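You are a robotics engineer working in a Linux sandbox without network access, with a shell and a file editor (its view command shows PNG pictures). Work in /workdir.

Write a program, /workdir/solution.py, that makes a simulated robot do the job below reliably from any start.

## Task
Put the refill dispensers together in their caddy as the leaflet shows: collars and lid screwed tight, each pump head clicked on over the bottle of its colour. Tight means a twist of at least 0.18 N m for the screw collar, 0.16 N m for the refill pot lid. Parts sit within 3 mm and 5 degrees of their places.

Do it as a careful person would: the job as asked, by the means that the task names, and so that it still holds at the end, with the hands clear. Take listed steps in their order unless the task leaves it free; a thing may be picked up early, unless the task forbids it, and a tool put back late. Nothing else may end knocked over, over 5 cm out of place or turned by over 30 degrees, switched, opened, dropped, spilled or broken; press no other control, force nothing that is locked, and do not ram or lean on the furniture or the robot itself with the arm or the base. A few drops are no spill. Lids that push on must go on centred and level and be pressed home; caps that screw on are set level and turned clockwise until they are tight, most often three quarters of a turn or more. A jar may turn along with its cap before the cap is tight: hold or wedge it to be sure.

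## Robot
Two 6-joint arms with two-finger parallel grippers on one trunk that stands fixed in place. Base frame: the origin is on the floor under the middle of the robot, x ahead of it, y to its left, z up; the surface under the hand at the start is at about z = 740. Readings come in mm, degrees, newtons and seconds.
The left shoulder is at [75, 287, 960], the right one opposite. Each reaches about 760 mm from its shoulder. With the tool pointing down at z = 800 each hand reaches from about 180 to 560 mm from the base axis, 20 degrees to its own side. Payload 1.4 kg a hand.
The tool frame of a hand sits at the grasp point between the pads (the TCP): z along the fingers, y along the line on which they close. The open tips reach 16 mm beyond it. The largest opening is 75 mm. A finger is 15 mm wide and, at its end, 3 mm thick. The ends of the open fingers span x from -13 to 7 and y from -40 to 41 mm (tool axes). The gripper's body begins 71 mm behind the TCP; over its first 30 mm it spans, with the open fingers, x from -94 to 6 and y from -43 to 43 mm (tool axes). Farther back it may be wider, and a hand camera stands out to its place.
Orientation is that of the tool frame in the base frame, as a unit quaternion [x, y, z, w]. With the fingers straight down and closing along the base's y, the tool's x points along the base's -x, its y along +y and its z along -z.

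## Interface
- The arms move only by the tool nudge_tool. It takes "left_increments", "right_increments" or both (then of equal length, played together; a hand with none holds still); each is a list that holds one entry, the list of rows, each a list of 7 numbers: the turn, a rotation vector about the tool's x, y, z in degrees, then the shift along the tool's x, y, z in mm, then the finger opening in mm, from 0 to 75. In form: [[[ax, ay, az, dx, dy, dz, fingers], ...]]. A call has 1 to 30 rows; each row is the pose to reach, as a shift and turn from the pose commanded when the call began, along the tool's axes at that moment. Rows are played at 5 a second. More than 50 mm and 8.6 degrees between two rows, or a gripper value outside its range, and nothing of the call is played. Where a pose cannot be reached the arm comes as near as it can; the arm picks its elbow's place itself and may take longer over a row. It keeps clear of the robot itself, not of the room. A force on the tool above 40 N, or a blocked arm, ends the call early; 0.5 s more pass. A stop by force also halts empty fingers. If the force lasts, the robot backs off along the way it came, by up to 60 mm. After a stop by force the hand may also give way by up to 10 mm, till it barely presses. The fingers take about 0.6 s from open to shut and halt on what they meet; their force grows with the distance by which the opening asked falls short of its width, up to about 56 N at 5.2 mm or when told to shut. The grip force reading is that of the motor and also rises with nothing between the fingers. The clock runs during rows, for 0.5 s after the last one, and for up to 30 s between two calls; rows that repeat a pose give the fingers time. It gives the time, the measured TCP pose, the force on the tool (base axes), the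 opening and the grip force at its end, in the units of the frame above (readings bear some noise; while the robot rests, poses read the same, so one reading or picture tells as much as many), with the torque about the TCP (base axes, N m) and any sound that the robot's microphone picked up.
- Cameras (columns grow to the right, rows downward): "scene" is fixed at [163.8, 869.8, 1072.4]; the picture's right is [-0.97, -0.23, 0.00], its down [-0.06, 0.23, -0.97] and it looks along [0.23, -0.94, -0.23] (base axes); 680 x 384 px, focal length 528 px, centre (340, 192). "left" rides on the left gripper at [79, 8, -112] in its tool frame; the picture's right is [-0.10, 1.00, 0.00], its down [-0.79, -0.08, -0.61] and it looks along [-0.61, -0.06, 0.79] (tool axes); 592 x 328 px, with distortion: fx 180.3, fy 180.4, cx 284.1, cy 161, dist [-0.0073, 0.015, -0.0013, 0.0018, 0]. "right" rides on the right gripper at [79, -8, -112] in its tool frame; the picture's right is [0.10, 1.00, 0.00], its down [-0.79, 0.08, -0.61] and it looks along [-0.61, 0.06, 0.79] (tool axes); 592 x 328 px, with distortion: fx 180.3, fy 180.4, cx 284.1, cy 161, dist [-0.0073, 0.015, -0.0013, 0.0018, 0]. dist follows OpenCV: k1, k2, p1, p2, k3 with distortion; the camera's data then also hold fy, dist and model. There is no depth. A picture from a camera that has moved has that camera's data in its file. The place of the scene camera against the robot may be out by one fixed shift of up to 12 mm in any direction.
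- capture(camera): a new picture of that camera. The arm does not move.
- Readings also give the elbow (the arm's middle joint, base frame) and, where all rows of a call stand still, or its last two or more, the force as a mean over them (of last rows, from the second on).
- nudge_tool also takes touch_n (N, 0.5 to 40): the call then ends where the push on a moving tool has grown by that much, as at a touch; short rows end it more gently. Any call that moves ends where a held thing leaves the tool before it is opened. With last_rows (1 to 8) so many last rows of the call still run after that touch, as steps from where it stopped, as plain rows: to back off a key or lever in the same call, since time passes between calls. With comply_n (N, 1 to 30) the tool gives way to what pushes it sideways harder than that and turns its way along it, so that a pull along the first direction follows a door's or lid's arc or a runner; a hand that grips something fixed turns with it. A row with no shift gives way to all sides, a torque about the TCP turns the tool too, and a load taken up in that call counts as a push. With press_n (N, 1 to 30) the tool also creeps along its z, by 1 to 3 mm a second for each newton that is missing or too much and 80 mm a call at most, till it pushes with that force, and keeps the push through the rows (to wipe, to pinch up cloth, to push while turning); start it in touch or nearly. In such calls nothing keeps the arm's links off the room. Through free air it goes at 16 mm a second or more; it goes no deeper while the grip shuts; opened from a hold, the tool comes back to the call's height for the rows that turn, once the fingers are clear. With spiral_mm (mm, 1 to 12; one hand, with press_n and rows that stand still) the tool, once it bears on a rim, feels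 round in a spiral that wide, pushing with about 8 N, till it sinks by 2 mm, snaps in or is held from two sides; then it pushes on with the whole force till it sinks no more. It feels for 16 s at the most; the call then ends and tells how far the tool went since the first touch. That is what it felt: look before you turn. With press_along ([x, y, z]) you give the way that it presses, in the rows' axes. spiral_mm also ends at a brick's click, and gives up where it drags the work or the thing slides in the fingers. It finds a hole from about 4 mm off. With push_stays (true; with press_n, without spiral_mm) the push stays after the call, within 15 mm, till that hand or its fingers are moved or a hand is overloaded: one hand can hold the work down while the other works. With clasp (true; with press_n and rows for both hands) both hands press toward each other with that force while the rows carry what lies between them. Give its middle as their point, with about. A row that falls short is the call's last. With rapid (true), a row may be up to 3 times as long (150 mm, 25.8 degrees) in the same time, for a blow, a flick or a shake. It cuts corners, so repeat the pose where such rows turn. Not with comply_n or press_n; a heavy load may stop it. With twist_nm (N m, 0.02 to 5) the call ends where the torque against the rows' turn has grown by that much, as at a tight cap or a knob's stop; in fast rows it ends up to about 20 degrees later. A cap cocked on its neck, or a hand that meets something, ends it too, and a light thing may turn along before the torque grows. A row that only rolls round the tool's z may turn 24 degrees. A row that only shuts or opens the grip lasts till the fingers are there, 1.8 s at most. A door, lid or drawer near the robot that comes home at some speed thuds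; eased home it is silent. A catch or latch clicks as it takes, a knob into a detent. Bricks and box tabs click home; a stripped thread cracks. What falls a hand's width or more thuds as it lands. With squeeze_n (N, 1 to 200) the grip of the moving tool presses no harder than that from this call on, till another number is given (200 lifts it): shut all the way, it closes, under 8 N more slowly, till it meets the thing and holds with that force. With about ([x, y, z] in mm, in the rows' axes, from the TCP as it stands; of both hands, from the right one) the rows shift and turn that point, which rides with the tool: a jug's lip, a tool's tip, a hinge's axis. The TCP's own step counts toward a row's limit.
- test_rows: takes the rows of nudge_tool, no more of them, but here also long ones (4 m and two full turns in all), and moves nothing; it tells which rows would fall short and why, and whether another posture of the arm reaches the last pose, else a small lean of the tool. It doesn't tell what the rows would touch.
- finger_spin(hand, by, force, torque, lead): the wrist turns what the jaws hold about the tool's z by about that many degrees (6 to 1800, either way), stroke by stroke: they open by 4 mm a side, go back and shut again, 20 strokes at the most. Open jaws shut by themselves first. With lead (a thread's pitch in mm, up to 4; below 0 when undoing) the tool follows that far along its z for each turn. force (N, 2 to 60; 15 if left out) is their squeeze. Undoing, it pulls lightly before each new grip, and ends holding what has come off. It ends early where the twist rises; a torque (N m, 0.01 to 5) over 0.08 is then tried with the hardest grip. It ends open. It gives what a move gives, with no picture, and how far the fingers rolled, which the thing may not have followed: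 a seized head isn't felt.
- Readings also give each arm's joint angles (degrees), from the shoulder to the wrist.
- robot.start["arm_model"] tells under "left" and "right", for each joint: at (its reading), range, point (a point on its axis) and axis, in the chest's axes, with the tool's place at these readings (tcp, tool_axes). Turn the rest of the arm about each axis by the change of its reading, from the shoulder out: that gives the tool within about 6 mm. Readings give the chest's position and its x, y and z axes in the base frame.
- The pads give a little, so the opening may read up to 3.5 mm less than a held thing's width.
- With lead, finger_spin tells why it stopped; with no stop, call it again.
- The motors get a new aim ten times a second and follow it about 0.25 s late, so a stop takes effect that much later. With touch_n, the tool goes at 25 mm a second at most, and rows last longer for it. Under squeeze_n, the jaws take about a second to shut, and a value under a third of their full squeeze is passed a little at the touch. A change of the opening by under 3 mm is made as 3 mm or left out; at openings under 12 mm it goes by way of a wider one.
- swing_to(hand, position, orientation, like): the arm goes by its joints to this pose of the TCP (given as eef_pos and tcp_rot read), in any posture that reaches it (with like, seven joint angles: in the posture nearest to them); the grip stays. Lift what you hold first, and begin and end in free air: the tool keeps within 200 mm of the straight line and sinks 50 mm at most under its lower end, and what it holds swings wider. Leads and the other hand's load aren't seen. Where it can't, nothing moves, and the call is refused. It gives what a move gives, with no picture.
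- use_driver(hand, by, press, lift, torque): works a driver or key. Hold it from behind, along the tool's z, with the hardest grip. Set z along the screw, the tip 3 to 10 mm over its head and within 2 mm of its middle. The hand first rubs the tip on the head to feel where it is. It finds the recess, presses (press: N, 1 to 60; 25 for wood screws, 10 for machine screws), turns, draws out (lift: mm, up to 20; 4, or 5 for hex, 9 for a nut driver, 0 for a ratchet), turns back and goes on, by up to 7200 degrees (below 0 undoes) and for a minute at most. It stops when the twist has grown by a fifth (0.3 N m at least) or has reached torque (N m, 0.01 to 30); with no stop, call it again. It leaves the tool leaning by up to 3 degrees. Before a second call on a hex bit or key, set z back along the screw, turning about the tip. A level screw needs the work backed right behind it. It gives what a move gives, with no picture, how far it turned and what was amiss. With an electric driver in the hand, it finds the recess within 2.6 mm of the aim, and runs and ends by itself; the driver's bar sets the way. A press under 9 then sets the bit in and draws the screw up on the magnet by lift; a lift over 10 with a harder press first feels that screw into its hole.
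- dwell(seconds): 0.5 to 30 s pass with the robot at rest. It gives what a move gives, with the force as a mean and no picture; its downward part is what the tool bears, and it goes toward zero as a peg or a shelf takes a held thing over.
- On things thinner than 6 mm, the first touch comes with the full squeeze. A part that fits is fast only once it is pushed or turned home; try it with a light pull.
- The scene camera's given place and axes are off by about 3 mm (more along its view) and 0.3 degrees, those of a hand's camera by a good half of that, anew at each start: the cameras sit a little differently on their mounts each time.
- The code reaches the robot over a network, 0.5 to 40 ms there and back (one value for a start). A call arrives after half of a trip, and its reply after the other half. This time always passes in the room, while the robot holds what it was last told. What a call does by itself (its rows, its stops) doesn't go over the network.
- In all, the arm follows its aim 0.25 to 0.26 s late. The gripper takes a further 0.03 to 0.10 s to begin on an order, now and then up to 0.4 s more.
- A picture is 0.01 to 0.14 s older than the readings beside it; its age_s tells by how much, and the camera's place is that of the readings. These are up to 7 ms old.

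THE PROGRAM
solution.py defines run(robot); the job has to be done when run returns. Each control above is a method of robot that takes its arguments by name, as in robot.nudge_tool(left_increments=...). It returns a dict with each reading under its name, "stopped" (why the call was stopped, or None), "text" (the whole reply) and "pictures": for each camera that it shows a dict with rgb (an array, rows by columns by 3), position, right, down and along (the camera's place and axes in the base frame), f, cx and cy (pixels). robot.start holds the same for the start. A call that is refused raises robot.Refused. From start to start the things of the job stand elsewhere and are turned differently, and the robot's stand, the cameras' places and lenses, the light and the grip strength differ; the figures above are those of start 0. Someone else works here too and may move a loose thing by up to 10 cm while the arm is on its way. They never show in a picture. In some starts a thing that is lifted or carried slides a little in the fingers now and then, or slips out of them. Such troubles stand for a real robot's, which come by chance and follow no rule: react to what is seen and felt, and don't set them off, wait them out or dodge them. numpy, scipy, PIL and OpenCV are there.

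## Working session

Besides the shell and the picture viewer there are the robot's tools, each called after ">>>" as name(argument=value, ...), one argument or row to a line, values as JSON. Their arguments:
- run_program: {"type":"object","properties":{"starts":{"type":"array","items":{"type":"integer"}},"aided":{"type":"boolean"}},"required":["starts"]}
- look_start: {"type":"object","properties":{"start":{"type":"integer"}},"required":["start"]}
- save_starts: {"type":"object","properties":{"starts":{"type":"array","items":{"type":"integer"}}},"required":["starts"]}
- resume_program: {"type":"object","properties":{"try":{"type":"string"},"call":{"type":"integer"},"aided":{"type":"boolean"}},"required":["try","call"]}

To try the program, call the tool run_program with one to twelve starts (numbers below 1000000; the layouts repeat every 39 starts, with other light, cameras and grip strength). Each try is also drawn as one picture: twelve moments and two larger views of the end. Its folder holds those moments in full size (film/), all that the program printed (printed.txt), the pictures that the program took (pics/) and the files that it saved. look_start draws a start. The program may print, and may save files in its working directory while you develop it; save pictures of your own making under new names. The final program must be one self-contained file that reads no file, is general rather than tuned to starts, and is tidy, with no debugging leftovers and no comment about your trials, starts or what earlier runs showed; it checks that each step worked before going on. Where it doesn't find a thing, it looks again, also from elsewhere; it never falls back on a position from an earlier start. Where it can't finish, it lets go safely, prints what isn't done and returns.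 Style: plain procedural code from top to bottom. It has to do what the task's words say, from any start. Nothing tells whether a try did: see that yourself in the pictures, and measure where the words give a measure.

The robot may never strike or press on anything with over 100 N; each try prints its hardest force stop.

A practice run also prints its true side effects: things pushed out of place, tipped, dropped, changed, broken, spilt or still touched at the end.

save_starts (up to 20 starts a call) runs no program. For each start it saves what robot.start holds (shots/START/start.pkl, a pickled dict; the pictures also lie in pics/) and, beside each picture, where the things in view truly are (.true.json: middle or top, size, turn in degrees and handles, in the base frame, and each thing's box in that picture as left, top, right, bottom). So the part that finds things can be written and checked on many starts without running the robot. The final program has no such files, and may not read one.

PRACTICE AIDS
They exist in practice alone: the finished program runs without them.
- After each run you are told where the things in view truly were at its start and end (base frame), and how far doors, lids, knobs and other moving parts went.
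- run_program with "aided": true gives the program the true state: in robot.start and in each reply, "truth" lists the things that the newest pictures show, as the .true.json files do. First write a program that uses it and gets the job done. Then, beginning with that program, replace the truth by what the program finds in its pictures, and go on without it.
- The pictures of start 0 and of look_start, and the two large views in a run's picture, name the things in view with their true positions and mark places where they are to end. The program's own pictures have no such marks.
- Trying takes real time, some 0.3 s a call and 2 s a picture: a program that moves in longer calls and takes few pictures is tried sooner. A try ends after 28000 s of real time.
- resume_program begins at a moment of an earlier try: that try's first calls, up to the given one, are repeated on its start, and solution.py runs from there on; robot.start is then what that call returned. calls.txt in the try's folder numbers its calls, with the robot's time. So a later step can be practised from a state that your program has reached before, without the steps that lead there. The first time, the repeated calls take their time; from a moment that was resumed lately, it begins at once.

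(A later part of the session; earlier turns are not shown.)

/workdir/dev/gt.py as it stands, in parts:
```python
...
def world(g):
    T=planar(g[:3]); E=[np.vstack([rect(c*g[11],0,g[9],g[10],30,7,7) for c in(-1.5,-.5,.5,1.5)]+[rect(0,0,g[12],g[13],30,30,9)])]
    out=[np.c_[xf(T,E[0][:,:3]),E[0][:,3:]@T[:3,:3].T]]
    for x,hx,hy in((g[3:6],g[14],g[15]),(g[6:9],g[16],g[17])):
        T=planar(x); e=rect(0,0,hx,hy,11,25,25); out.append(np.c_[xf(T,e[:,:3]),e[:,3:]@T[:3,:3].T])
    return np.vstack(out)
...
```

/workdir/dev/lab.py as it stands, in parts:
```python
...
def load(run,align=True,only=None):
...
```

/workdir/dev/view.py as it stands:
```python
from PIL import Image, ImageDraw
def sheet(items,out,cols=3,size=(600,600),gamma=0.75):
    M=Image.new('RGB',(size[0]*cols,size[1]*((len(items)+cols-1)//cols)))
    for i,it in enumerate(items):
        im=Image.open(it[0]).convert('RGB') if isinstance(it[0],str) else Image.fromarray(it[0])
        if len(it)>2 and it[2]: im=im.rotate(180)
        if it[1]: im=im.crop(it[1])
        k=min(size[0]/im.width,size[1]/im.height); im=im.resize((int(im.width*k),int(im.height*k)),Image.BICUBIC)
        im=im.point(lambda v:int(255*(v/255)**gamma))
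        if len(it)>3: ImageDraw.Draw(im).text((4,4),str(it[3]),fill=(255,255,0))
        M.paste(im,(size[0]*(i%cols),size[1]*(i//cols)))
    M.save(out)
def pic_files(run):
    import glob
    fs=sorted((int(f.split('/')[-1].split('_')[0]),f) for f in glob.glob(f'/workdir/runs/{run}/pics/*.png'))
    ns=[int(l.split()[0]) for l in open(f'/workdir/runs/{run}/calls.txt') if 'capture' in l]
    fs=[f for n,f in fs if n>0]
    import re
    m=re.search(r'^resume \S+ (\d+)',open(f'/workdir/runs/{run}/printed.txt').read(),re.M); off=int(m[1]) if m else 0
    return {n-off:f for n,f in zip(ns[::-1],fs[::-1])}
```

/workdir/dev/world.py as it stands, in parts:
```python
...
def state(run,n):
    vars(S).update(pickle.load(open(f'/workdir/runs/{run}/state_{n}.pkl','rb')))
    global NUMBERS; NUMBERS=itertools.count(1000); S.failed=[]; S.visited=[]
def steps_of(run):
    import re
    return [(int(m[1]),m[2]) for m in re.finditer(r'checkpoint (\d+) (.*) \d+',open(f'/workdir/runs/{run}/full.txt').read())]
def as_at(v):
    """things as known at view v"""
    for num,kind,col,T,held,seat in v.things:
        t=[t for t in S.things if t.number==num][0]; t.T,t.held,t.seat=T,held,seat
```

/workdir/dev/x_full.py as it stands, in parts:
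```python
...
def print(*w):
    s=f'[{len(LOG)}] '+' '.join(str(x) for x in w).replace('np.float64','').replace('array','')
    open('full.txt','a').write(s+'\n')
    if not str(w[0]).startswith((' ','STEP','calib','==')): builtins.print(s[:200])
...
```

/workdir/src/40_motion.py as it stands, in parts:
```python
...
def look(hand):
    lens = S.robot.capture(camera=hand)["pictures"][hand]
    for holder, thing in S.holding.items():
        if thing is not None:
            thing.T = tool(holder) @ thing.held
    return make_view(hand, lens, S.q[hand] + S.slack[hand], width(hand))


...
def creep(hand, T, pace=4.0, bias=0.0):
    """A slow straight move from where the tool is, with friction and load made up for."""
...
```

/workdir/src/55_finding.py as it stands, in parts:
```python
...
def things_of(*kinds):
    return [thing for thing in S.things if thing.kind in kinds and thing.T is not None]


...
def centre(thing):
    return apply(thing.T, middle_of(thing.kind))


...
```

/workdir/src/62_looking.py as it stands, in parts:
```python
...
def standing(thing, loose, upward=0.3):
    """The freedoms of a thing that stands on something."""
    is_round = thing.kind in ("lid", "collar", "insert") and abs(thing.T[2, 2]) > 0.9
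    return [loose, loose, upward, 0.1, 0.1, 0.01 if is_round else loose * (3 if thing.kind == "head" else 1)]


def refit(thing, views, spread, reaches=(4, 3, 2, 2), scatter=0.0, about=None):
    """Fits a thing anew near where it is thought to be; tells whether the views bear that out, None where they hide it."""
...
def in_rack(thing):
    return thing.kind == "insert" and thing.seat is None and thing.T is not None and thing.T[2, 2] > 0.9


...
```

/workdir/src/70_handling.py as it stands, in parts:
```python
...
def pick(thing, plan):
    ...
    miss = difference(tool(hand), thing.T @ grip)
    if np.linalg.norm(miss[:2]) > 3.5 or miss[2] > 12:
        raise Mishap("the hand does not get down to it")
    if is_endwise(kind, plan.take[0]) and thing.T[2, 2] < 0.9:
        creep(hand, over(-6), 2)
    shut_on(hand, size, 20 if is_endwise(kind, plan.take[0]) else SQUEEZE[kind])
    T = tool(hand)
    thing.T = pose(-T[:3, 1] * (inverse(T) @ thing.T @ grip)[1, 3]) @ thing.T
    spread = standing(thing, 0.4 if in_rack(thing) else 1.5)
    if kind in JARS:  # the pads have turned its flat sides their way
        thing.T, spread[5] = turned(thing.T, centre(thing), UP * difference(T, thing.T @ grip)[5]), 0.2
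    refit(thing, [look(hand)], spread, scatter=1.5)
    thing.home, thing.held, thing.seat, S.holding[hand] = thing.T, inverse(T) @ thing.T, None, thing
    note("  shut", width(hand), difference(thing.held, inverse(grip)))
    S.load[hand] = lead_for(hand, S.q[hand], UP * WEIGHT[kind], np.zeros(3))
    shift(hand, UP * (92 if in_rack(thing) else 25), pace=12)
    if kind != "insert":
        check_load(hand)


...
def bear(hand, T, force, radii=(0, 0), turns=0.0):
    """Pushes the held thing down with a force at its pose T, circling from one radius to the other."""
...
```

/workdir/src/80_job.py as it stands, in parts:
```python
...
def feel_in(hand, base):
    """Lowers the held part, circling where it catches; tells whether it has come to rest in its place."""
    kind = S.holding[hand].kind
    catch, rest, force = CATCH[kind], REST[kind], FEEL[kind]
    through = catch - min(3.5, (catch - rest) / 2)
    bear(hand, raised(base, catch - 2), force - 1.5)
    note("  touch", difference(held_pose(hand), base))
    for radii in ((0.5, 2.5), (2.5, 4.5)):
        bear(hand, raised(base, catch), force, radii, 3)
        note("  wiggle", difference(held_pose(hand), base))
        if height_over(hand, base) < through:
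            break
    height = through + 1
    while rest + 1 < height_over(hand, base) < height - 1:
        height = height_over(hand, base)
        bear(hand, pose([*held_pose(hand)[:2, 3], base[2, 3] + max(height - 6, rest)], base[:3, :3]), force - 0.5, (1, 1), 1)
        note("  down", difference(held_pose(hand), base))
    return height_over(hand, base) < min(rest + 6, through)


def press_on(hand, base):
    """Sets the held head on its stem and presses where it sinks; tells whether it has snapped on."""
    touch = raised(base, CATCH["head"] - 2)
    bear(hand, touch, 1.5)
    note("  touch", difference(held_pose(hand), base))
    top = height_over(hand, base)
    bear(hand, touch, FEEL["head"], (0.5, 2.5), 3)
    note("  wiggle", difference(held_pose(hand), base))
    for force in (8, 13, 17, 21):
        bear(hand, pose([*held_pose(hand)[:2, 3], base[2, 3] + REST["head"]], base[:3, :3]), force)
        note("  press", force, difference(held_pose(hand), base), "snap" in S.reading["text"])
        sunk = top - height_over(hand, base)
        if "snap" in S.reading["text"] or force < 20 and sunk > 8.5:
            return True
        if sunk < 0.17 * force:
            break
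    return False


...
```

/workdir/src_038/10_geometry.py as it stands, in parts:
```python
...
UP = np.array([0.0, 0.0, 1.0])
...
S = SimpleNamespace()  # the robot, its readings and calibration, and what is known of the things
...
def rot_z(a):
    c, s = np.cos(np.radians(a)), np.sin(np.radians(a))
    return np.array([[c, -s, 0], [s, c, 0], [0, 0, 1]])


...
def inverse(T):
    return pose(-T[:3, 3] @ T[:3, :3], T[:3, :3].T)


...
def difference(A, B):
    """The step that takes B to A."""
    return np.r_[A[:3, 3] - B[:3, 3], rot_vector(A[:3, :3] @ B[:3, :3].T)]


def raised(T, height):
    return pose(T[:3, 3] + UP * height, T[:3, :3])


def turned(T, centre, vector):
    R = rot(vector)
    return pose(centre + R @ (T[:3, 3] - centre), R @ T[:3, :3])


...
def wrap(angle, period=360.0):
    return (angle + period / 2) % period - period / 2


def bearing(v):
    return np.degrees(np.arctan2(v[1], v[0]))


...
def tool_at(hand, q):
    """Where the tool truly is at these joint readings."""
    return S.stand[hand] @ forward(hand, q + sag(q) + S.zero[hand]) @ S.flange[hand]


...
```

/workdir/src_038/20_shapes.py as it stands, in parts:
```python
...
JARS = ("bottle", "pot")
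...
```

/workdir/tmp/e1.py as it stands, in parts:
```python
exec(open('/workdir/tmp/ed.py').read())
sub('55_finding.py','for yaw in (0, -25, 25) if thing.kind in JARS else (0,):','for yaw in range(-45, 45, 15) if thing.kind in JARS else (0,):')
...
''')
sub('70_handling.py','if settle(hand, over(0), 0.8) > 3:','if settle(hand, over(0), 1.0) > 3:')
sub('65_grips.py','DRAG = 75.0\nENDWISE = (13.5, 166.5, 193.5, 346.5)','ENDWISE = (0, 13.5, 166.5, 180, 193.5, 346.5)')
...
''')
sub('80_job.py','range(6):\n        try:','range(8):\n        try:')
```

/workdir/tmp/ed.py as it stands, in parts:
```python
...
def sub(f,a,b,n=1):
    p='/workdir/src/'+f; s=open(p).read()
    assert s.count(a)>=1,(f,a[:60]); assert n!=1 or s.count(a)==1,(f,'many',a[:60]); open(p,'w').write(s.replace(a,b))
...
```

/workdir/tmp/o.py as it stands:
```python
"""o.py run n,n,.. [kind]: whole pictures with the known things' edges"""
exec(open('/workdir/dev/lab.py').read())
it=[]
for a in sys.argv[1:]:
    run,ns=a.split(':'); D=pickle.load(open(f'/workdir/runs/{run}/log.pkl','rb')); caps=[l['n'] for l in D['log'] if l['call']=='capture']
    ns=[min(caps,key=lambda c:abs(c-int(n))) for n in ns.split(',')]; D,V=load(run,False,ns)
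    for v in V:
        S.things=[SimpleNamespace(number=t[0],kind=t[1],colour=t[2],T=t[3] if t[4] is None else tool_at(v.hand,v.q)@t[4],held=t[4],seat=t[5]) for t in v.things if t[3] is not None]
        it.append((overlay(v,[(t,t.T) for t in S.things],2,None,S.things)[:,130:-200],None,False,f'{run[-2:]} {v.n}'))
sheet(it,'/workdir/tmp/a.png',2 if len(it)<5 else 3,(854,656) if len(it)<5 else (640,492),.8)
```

```bash
cd /workdir; export OMP_NUM_THREADS=1 OPENBLAS_NUM_THREADS=1; grep -A42 "STEP the pink bottle" runs/037_start18/full.txt | sed 's/  */ /g' | cut -c1-130; rm -f tmp/a.png; n=$(grep -A42 "STEP the pink bottle" runs/037_start18/full.txt | grep "shut\|load" | head -4 | sed 's/\[\([0-9]*\)\].*/\1/' | tr '\n' ',' | sed 's/,$//'); python3 tmp/o.py 037_start18:$n
```

```text
[225] STEP the pink bottle into its pocket
[227] find bottle pink [(0.56, 0.84, [594.0, 285.0], 0), (0.51, 0.84, [594.0, 284.0], 0), (0.48, 0.84, [595.0, 284.0], 0), (0.36, 
[227] plan bottle pink [594.02 284.64 787. ] 0 127 10 23 [((3.3), 'left', (270, (22.5), 0), (180, (22.5), 0), ([335.26, 19.02, 748
[229] refit bottle 130 0.61 -0.0 [-0.79 -0.01 -0. -0.03 -0.01 -0.19]
[229] refit bottle 130 0.61 -0.001 [ 0.08 0. -0. -0.03 -0.01 -0.15]
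[231] refit bottle 127 0.51 0.002 [-0.61 -0.45 0. -0.02 -0.03 -0.08]
[231] refit bottle 257 0.57 0.002 [ 0.54 0.2 -0.09 -0.05 -0.03 -0.18]
[235] refit bottle 106 0.55 -0.007 [-3. -0.33 -0.1 0. -0. -0.8 ]
[235] shut 39.4 [ 3.76 1.47 0.46 0.4 -0.1 0.84]
[237] load bottle 108 0.88 0.039 [-0.48 0.82 -2.63 0.45 0.18 -0.53] 39.4
[240] refit caddy 70 0.97 0.001 [-0.2 -0.6 0.06 0.02 0.02 -0.53]
[242] load bottle 108 0.91 0.037 [ 0.08 -0.01 -0.01 -0.05 -0.17 -0.23] 39.4
[242] refit caddy 98 0.86 0.0 [0.33 0.86 0.01 0.05 0.05 0.01]
[246] load bottle 108 0.91 0.037 [-0.04 0.11 -0.01 0.05 -0.01 -0.14] 39.4
[246] refit caddy 148 0.81 0.0 [-0.16 -0.23 0.02 0.07 0.11 0.12]
[250] hover [ 0.18 0.25 24.89 0.07 -0.06 -0.13]
[251] touch [-2.16 2.66 18.76 0.47 0.34 -0.09]
[252] wiggle [-1.95 3.19 18.83 0.71 0.34 -0.12]
[253] wiggle [-1.9 3.19 18.77 0.88 0.5 -0.17]
[257] load bottle 108 0.93 0.037 [-0.13 -0.02 0.03 -0.03 0.05 -0.07] 39.4
[257] refit caddy 98 0.87 0.001 [-0.42 -0.21 0.13 0.04 0.04 -0.1 ]
[261] load bottle 108 0.92 0.036 [-0.03 0.11 -0. 0.06 -0. -0.07] 39.4
[261] refit caddy 146 0.82 0.0 [0.16 0.24 0.02 0.07 0.09 0.11]
[264] hover [-0.07 -0.14 24.73 -0.11 -0.09 0.05]
[265] touch [-2.4 2.86 18.25 0.57 0.44 -0.1 ]
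[266] wiggle [-2.6 3.04 18.05 0.81 0.7 -0.09]
[267] down [-2.8 3.1 17.79 0.05 -0.05 -0.03]
[271] load bottle 108 0.92 0.036 [-0.13 -0.03 0.03 -0.04 0.1 -0.02] 39.4
[271] refit caddy 93 0.87 -0.001 [-0.03 0.04 -0.08 0.01 0.04 -0.18]
[274] load bottle 108 0.91 0.035 [-0.02 0.11 -0.01 0.06 0.01 -0.02] 39.4
[274] refit caddy 148 0.87 0.001 [ 0.05 -0.13 0.12 0.03 0.07 0.18]
[279] hover [ 0.33 -0.12 25.7 -0. 0.11 0.21]
[280] touch [-2.27 3.16 18.78 0.54 0.49 0.16]
[281] wiggle [-1.97 3.95 18.57 0.95 0.64 0.1 ]
[282] wiggle [-1.57 4.08 18.47 1.14 0.52 0.06]
[283] down [-1.78 3.57 17.89 0.14 -0.31 -0.04]
[287] load bottle 108 0.92 0.036 [-0.15 -0.05 0.06 -0.03 0.1 0.01] 39.4
[287] refit caddy 97 0.89 0.0 [-0.48 0.24 0.02 0.02 0.04 -0.08]
[290] load bottle 108 0.92 0.035 [-0.04 0.12 -0. 0.07 0.02 -0.01] 39.4
[290] refit caddy 146 0.83 -0.001 [ 0.8 0.31 -0.1 0.01 0.04 0.2 ]
[297] hover [ 0.48 -0.39 24.34 -0.17 -0.1 0.01]
[298] touch [-2.84 3.71 18.91 0.46 0.33 0.06]
[299] wiggle [-2.27 4.38 18.49 0.89 0.48 0.11]
```

View /workdir/tmp/a.png

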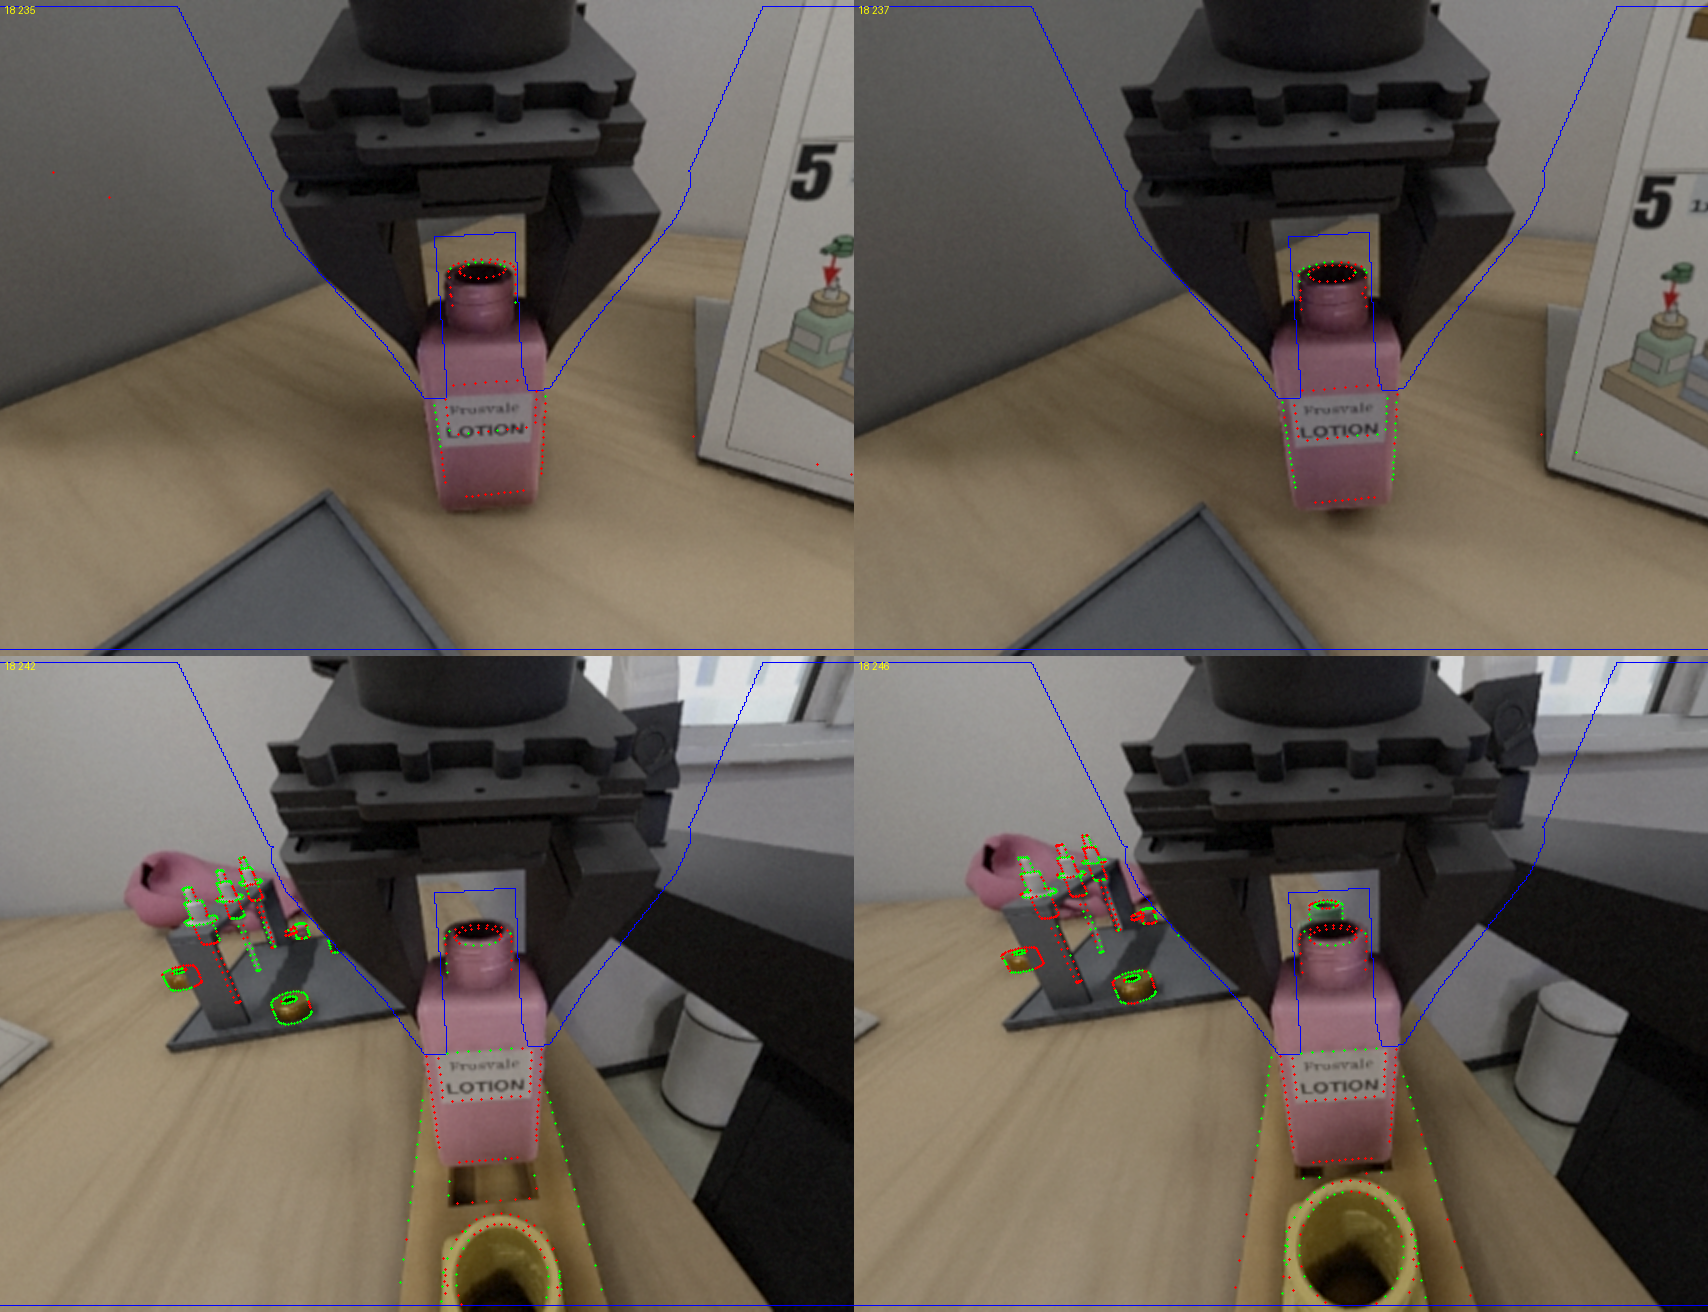

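```bash
cd /workdir; export OMP_NUM_THREADS=1 OPENBLAS_NUM_THREADS=1; cat > tmp/dr.py <<'E'
"""drift from hover to touch, by kind"""
import sys,re,glob,numpy as np
np.set_printoptions(precision=1,suppress=True,linewidth=200)
R={}
for pat in sys.argv[1:]:
  for f in sorted(glob.glob(f'/workdir/runs/{pat}_*/full.txt')):
    for s in re.split(r'\[\d+\] STEP ',open(f).read())[3:-1]:
        name=s.split('\n')[0]; k=[w for w in('bottle into','pot into','insert','collar','head','lid') if w in name][0]
        hs=re.findall(r"'(left|right)'",s); 
        tr=re.findall(r'hover \[(.*?)\]\n.*?touch \[(.*?)\]',s,re.S)
        if not tr: continue
        plans=re.findall(r" plan .*?'(left|right)'",s); hand=plans[-1]
        out=np.array([260.,-260. if hand=='left' else 340.]); out/=np.linalg.norm(out)
        for i,(a,b) in enumerate(tr):
            a,b=(np.array(x.split(),float) for x in(a,b)); d=(b-a)[:2]
            R.setdefault(k,[]).append((d@out,np.cross(out,d),a[2]-b[2],b[2],i==len(tr)-1,i))
for k,v in R.items():
    v=np.array(v); ok=v[:,4]>0; first=v[:,5]==0
    print(k,len(v),'first-try ok',(ok&first).sum(),'/',first.sum(),'| ok: out,side,drop,z',v[ok,:4].mean(0),v[ok,:4].std(0),'| failed',v[~ok,:4].mean(0) if (~ok).any() else '',v[~ok,:4].std(0) if (~ok).any() else '')
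E
python3 tmp/dr.py 037 038 2>/dev/null; for r in 038_start25 037_start108; do grep -A90 "STEP a collar on the pink" runs/$r/full.txt | grep "plan\|shut\|hover\|touch\|wiggle\|down" | sed 's/  */ /g' | cut -c1-150 | head -26; done
```

```text
pot into 28 first-try ok 22 / 24 | ok: out,side,drop,z [-0.8  0.1  7.4 17.9] [0.9 0.4 1.8 1.2] | failed [ 1.   0.7  3.3 21.7] [1.2 0.3 0.5 0.3]
bottle into 95 first-try ok 63 / 72 | ok: out,side,drop,z [-1.6  0.5  7.5 17.7] [0.9 0.6 1.7 1.6] | failed [-1.4  1.4  4.7 20.4] [1.7 1.7 1.5 1.4]
insert 72 first-try ok 72 / 72 | ok: out,side,drop,z [-1.5  0.1  5.1 30. ] [0.8 0.3 0.9 0.8] | failed  
collar 89 first-try ok 61 / 71 | ok: out,side,drop,z [-0.6 -0.3  6.1 91.9] [1.2 0.7 2.1 2. ] | failed [ 0.2 -0.   2.6 95.5] [1.  0.3 1.4 1.4]
head 77 first-try ok 63 / 68 | ok: out,side,drop,z [ -0.4  -0.1   4.4 121.2] [0.8 0.4 0.9 0.7] | failed [ -0.7  -0.1   3.9 121.5] [0.9 0.2 2.1 1.9]
lid 29 first-try ok 18 / 22 | ok: out,side,drop,z [-0.5  0.6  6.  53. ] [1.1 0.8 1.4 1.5] | failed [-0.6  0.4  3.9 55.1] [1.1 0.6 0.6 0.6]
[482] plan collar gold [ 621.55 -175.55 748.5 ] 0 18 4 29 [((7.0), 'right', (345, (30.0), 0), (315, (30.0), 0), ([319.05, 18.55, 835.3 ]), 0)]
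[489] shut 30.1 [-1.35 0.58 3.1 -0.02 0.01 -0.03]
[501] hover [ 0.78 0.31 98.64 -0.06 -0.09 0.1 ]
[502] touch [ 0.5 -0.02 96.25 0.11 -0.19 0.05]
[503] wiggle [ 0.45 -0.1 95.98 0.07 -0.16 0.05]
[504] wiggle [ 0.63 0.62 96.04 0.15 -0.15 0.17]
[512] hover [ 0.3 -0.1 98.18 0.09 -0.11 -0.1 ]
[513] touch [-0.3 -0.88 94.26 -0.11 0.05 -0.06]
[514] wiggle [-0.56 -1.85 92.22 -0.44 0.21 -0.18]
[515] wiggle [-1.2 -1.23 92.17 -0.38 0.42 0.07]
[523] hover [ 0.15 -0.08 98.31 -0.25 0.07 -0.05]
[524] touch [ 1.03 0.94 95.63 0.27 -0.37 0.03]
[525] wiggle [ 1.09 0.92 95.53 0.03 -0.22 0.05]
[526] wiggle [ 1.18 0.8 95.63 0.15 -0.2 0.07]
[535] hover [ 0.36 -0.15 97.75 -0.02 0.09 -0.07]
[536] touch [ 1.16 0.09 95.77 0.22 -0.28 -0.14]
[537] wiggle [ 0.79 -0.69 95.66 -0.05 -0.21 0.05]
[538] wiggle [ 0.85 0.45 95.6 0.12 -0.14 0.22]
[546] hover [ 0.16 -0.46 98.31 -0.11 -0.12 0.02]
[547] touch [ 0.49 0.23 95.87 0.21 -0.25 -0.1 ]
[548] wiggle [ 0.41 0.39 95.76 0.09 -0.16 0.07]
[549] wiggle [ 0.14 0.82 95.72 0.23 -0.09 0.1 ]
[559] hover [-0.14 -0.48 97.71 -0.18 0.07 -0. ]
[560] touch [-1.1 -1.82 92.02 -0.45 0.29 -0.02]
[561] wiggle [-1.09 -1.92 91.45 -0.57 0.33 0.04]
[562] down [-1.52 -2.56 86.2 -0.56 0.34 0.03]
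[497] plan collar gold [ 612.06 -393.45 748.5 ] 0 56 8 29 [((3.5), 'right', (330, (30.0), 0), (315, (30.0), 0), ([312.59, -2.61, 836.38]), 0)]
[504] shut 29.6 [-0.93 0.5 1.72 0.13 0.09 -0.15]
[517] hover [-0.51 0.03 98.1 -0.23 -0.17 0.21]
[518] touch [ 0.98 1.56 96.59 0.26 -0.47 0.26]
[519] wiggle [ 0.22 0.98 96.01 0.06 -0.23 0.31]
[520] wiggle [ 0.03 0.47 96.06 0.19 -0.07 0.39]
[532] hover [-0.14 -0.36 97.15 0.01 -0.09 0.09]
[533] touch [-1.28 -1.22 92.77 -0.23 0.26 0.13]
[534] wiggle [-1.89 -1.57 92.51 -0.27 0.37 0.18]
[535] wiggle [-1.33 -0.47 92.55 -0.2 0.64 0.41]
[543] hover [ 0.2 0.11 97.7 0.04 0.17 -0.16]
[544] touch [ 1.1 1.21 96.65 0.44 -0.16 -0.13]
[545] wiggle [ 0.99 1.06 96.23 0.2 -0.03 0.02]
[546] wiggle [ 0.56 1.62 96.41 0.24 0.17 0.14]
[556] hover [ 0.45 -0.14 98.1 -0.2 -0.06 -0.17]
[557] touch [ 0.61 0.19 95.37 0.03 -0.16 -0.24]
[558] wiggle [ 0.4 -1.08 92.42 -0.39 -0.03 -0.32]
[559] wiggle [-0.12 -0.52 92.45 0.07 0.03 0.06]
[568] hover [ 0.29 -0.27 97.77 0.02 -0.01 0.03]
[569] touch [ 1.04 1.14 96.58 0.41 -0.2 0.01]
[570] wiggle [ 0.17 0.52 95.95 0.42 -0.18 0.24]
[571] wiggle [ 0.63 1.21 95.99 0.25 0.04 0.14]
[580] hover [ 0.46 -0.03 98.2 -0.09 0.07 0.03]
[581] touch [-1.72 -2.42 91.17 -0.45 0.47 0.04]
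[582] wiggle [-4.59 -4.57 87.62 -1.19 1. 0.17]
```

```bash
cd /workdir; export OMP_NUM_THREADS=1 OPENBLAS_NUM_THREADS=1; cat > tmp/a.py <<'E'
exec(open('/workdir/dev/lab.py').read()); exec(open('/workdir/dev/world.py').read())
import re
def note(*w): pass
for r in sorted(glob.glob('runs/03[78]_*'))[int(sys.argv[1])::2]:
    r=r[5:]; txt=open(f'/workdir/runs/{r}/full.txt').read()
    ns=[int(m[1]) for m in re.finditer(r'\[(\d+)\]   refit (?:bottle|pot).*\n\[\d+\]   shut',txt)]
    D,V=load(r,False,ns); state(r,steps_of(r)[2][0]); out=[]
    for v in V:
        as_at(v); Tt=tool_at(v.hand,v.q); th=min(things_of(*JARS),key=lambda t:np.linalg.norm((t.T-Tt)[:2,3]))
        d0=wrap(bearing(th.T[:,1])-bearing(Tt[:,1]),90); T0=turned(th.T,centre(th),-d0*UP); res=[]
        for sp,sc in((1.5,1.5),(3,4.5)):
            th.T=T0; s=standing(th,sp); s[5]=.2; ok=refit(th,[v],s,scatter=sc); res.append((th.match if ok else 0,(rot_z(bearing(Tt[:,1])-90).T@(th.T-T0)[:3,3])[0]))
        out.append(f'{th.colour[:2]} {res[0][0]:.2f} {res[0][1]:.1f}'+(f' -> {res[1][0]:.2f} {res[1][1]:.1f}' if abs(res[0][1]-res[1][1])>.6 else ''))
    print(r[9:],' | '.join(out),flush=True)
E
(python3 tmp/a.py 0 > tmp/o0.txt &  python3 tmp/a.py 1 > tmp/o1.txt; wait); cat tmp/o0.txt tmp/o1.txt
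```

```text
104 go 0.97 0.0 | gr 0.95 -0.5 | bl 0.88 0.5 | pi 1.00 0.2
11 go 0.98 0.8 | gr 0.89 0.6 | bl 0.81 0.6 | pi 0.84 -0.7
13 go 0.94 -1.3 | gr 0.85 -0.5 | bl 0.84 0.2 | pi 0.92 0.1
45 go 0.92 -0.5 | gr 0.76 0.3 | bl 0.86 0.5 | pi 0.93 0.0
67 go 0.95 -0.1 | gr 0.85 -0.2 | bl 0.80 0.1 | pi 0.73 -0.6
93 go 0.97 -0.2 | gr 0.95 0.2 | bl 0.94 -0.2 | pi 0.88 -0.1
106 go 0.96 -0.7 | gr 0.83 1.2 | bl 0.82 1.0 | pi 0.85 0.4
19 go 0.91 0.1 | go 0.97 0.2 | gr 0.96 0.0 | bl 0.68 0.4 | bl 0.89 -0.5 | pi 0.90 0.1
22 go 0.81 -0.1 | gr 0.72 -0.1 | bl 0.76 0.0 | pi 0.86 -0.0
25 go 0.98 1.1 | gr 0.87 0.3 | bl 0.95 -0.2 | pi 0.84 0.1
29 go 0.94 0.0 | gr 0.84 0.5 | bl 0.92 -0.4 | pi 0.80 0.4
50 go 0.94 0.1 | gr 0.82 0.5 | bl 0.82 -0.0 | pi 0.77 0.0
108 go 0.88 0.0 | gr 0.95 0.7 | bl 0.92 0.1 | pi 0.82 -0.1
12 go 0.85 -0.3 | gr 0.88 0.5 | bl 0.78 0.1 | pi 0.79 0.1
18 go 0.86 1.1 -> 0.84 1.8 | go 0.91 -0.0 | gr 0.86 -0.2 | bl 0.86 0.1 | pi 0.57 -2.5 -> 0.70 -5.8 | pi 0.89 -0.3
62 go 0.96 -0.6 | gr 0.96 0.2 | bl 0.85 -0.1 | pi 0.93 0.2
72 go 0.94 -0.8 | gr 0.89 0.0 | bl 0.89 0.5 | pi 0.84 0.9
94 go 0.92 0.5 | gr 0.97 0.3 | bl 0.84 0.3 | pi 0.89 0.3
147 go 0.94 -0.2 | gr 0.89 0.3 | bl 0.87 0.3 | pi 0.79 0.6
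21 go 0.94 0.5 | gr 0.95 -0.6 | bl 0.91 0.1 | pi 0.90 0.3
24 go 0.97 0.0 | gr 0.86 0.0 | bl 0.88 0.4 | pi 0.78 0.1
27 go 0.96 0.2 | gr 0.91 0.2 | bl 0.84 0.2 | pi 0.87 -0.1
31 go 0.73 -0.9 | go 1.00 -0.4 | gr 0.95 -0.3 | bl 0.95 -0.6 | pi 0.94 -0.3
57 go 0.93 -0.5 | go 0.92 0.0 | gr 0.92 -0.0 | bl 0.66 0.3 | pi 0.79 -0.4
```

```bash
cd /workdir; export OMP_NUM_THREADS=1 OPENBLAS_NUM_THREADS=1; python3 - <<'E'
exec(open('/workdir/tmp/ed.py').read())
sub('70_handling.py','''    spread = standing(thing, 0.4 if in_rack(thing) else 1.5)
    if kind in JARS:  # the pads have turned its flat sides their way
        thing.T, spread[5] = turned(thing.T, centre(thing), UP * difference(T, thing.T @ grip)[5]), 0.2
    refit(thing, [look(hand)], spread, scatter=1.5)
''','''    if kind in JARS:  # the pads have turned its flat sides their way
        thing.T = turned(thing.T, centre(thing), UP * difference(T, thing.T @ grip)[5])
        refit(thing, [look(hand)], [3, 3, 0.3, 0.1, 0.1, 0.2], scatter=4.5)
    else:
        refit(thing, [look(hand)], standing(thing, 0.4 if in_rack(thing) else 1.5), scatter=1.5)
''')
sub('80_job.py','''    bear(hand, raised(base, catch - 2), force - 1.5)
''','''    creep(hand, raised(base, catch - 2) @ inverse(S.holding[hand].held), 2)
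    bear(hand, raised(base, catch - 2), force - 1.5)
''')
sub('80_job.py','''    bear(hand, touch, 1.5)
''','''    creep(hand, touch @ inverse(S.holding[hand].held), 2)
    bear(hand, touch, 1.5)
''')
E
python3 dev/build.py dev/dbg.py dev/x_full.py; rm -rf src_039; cp -r src src_039
```

```text
2286 lines
```

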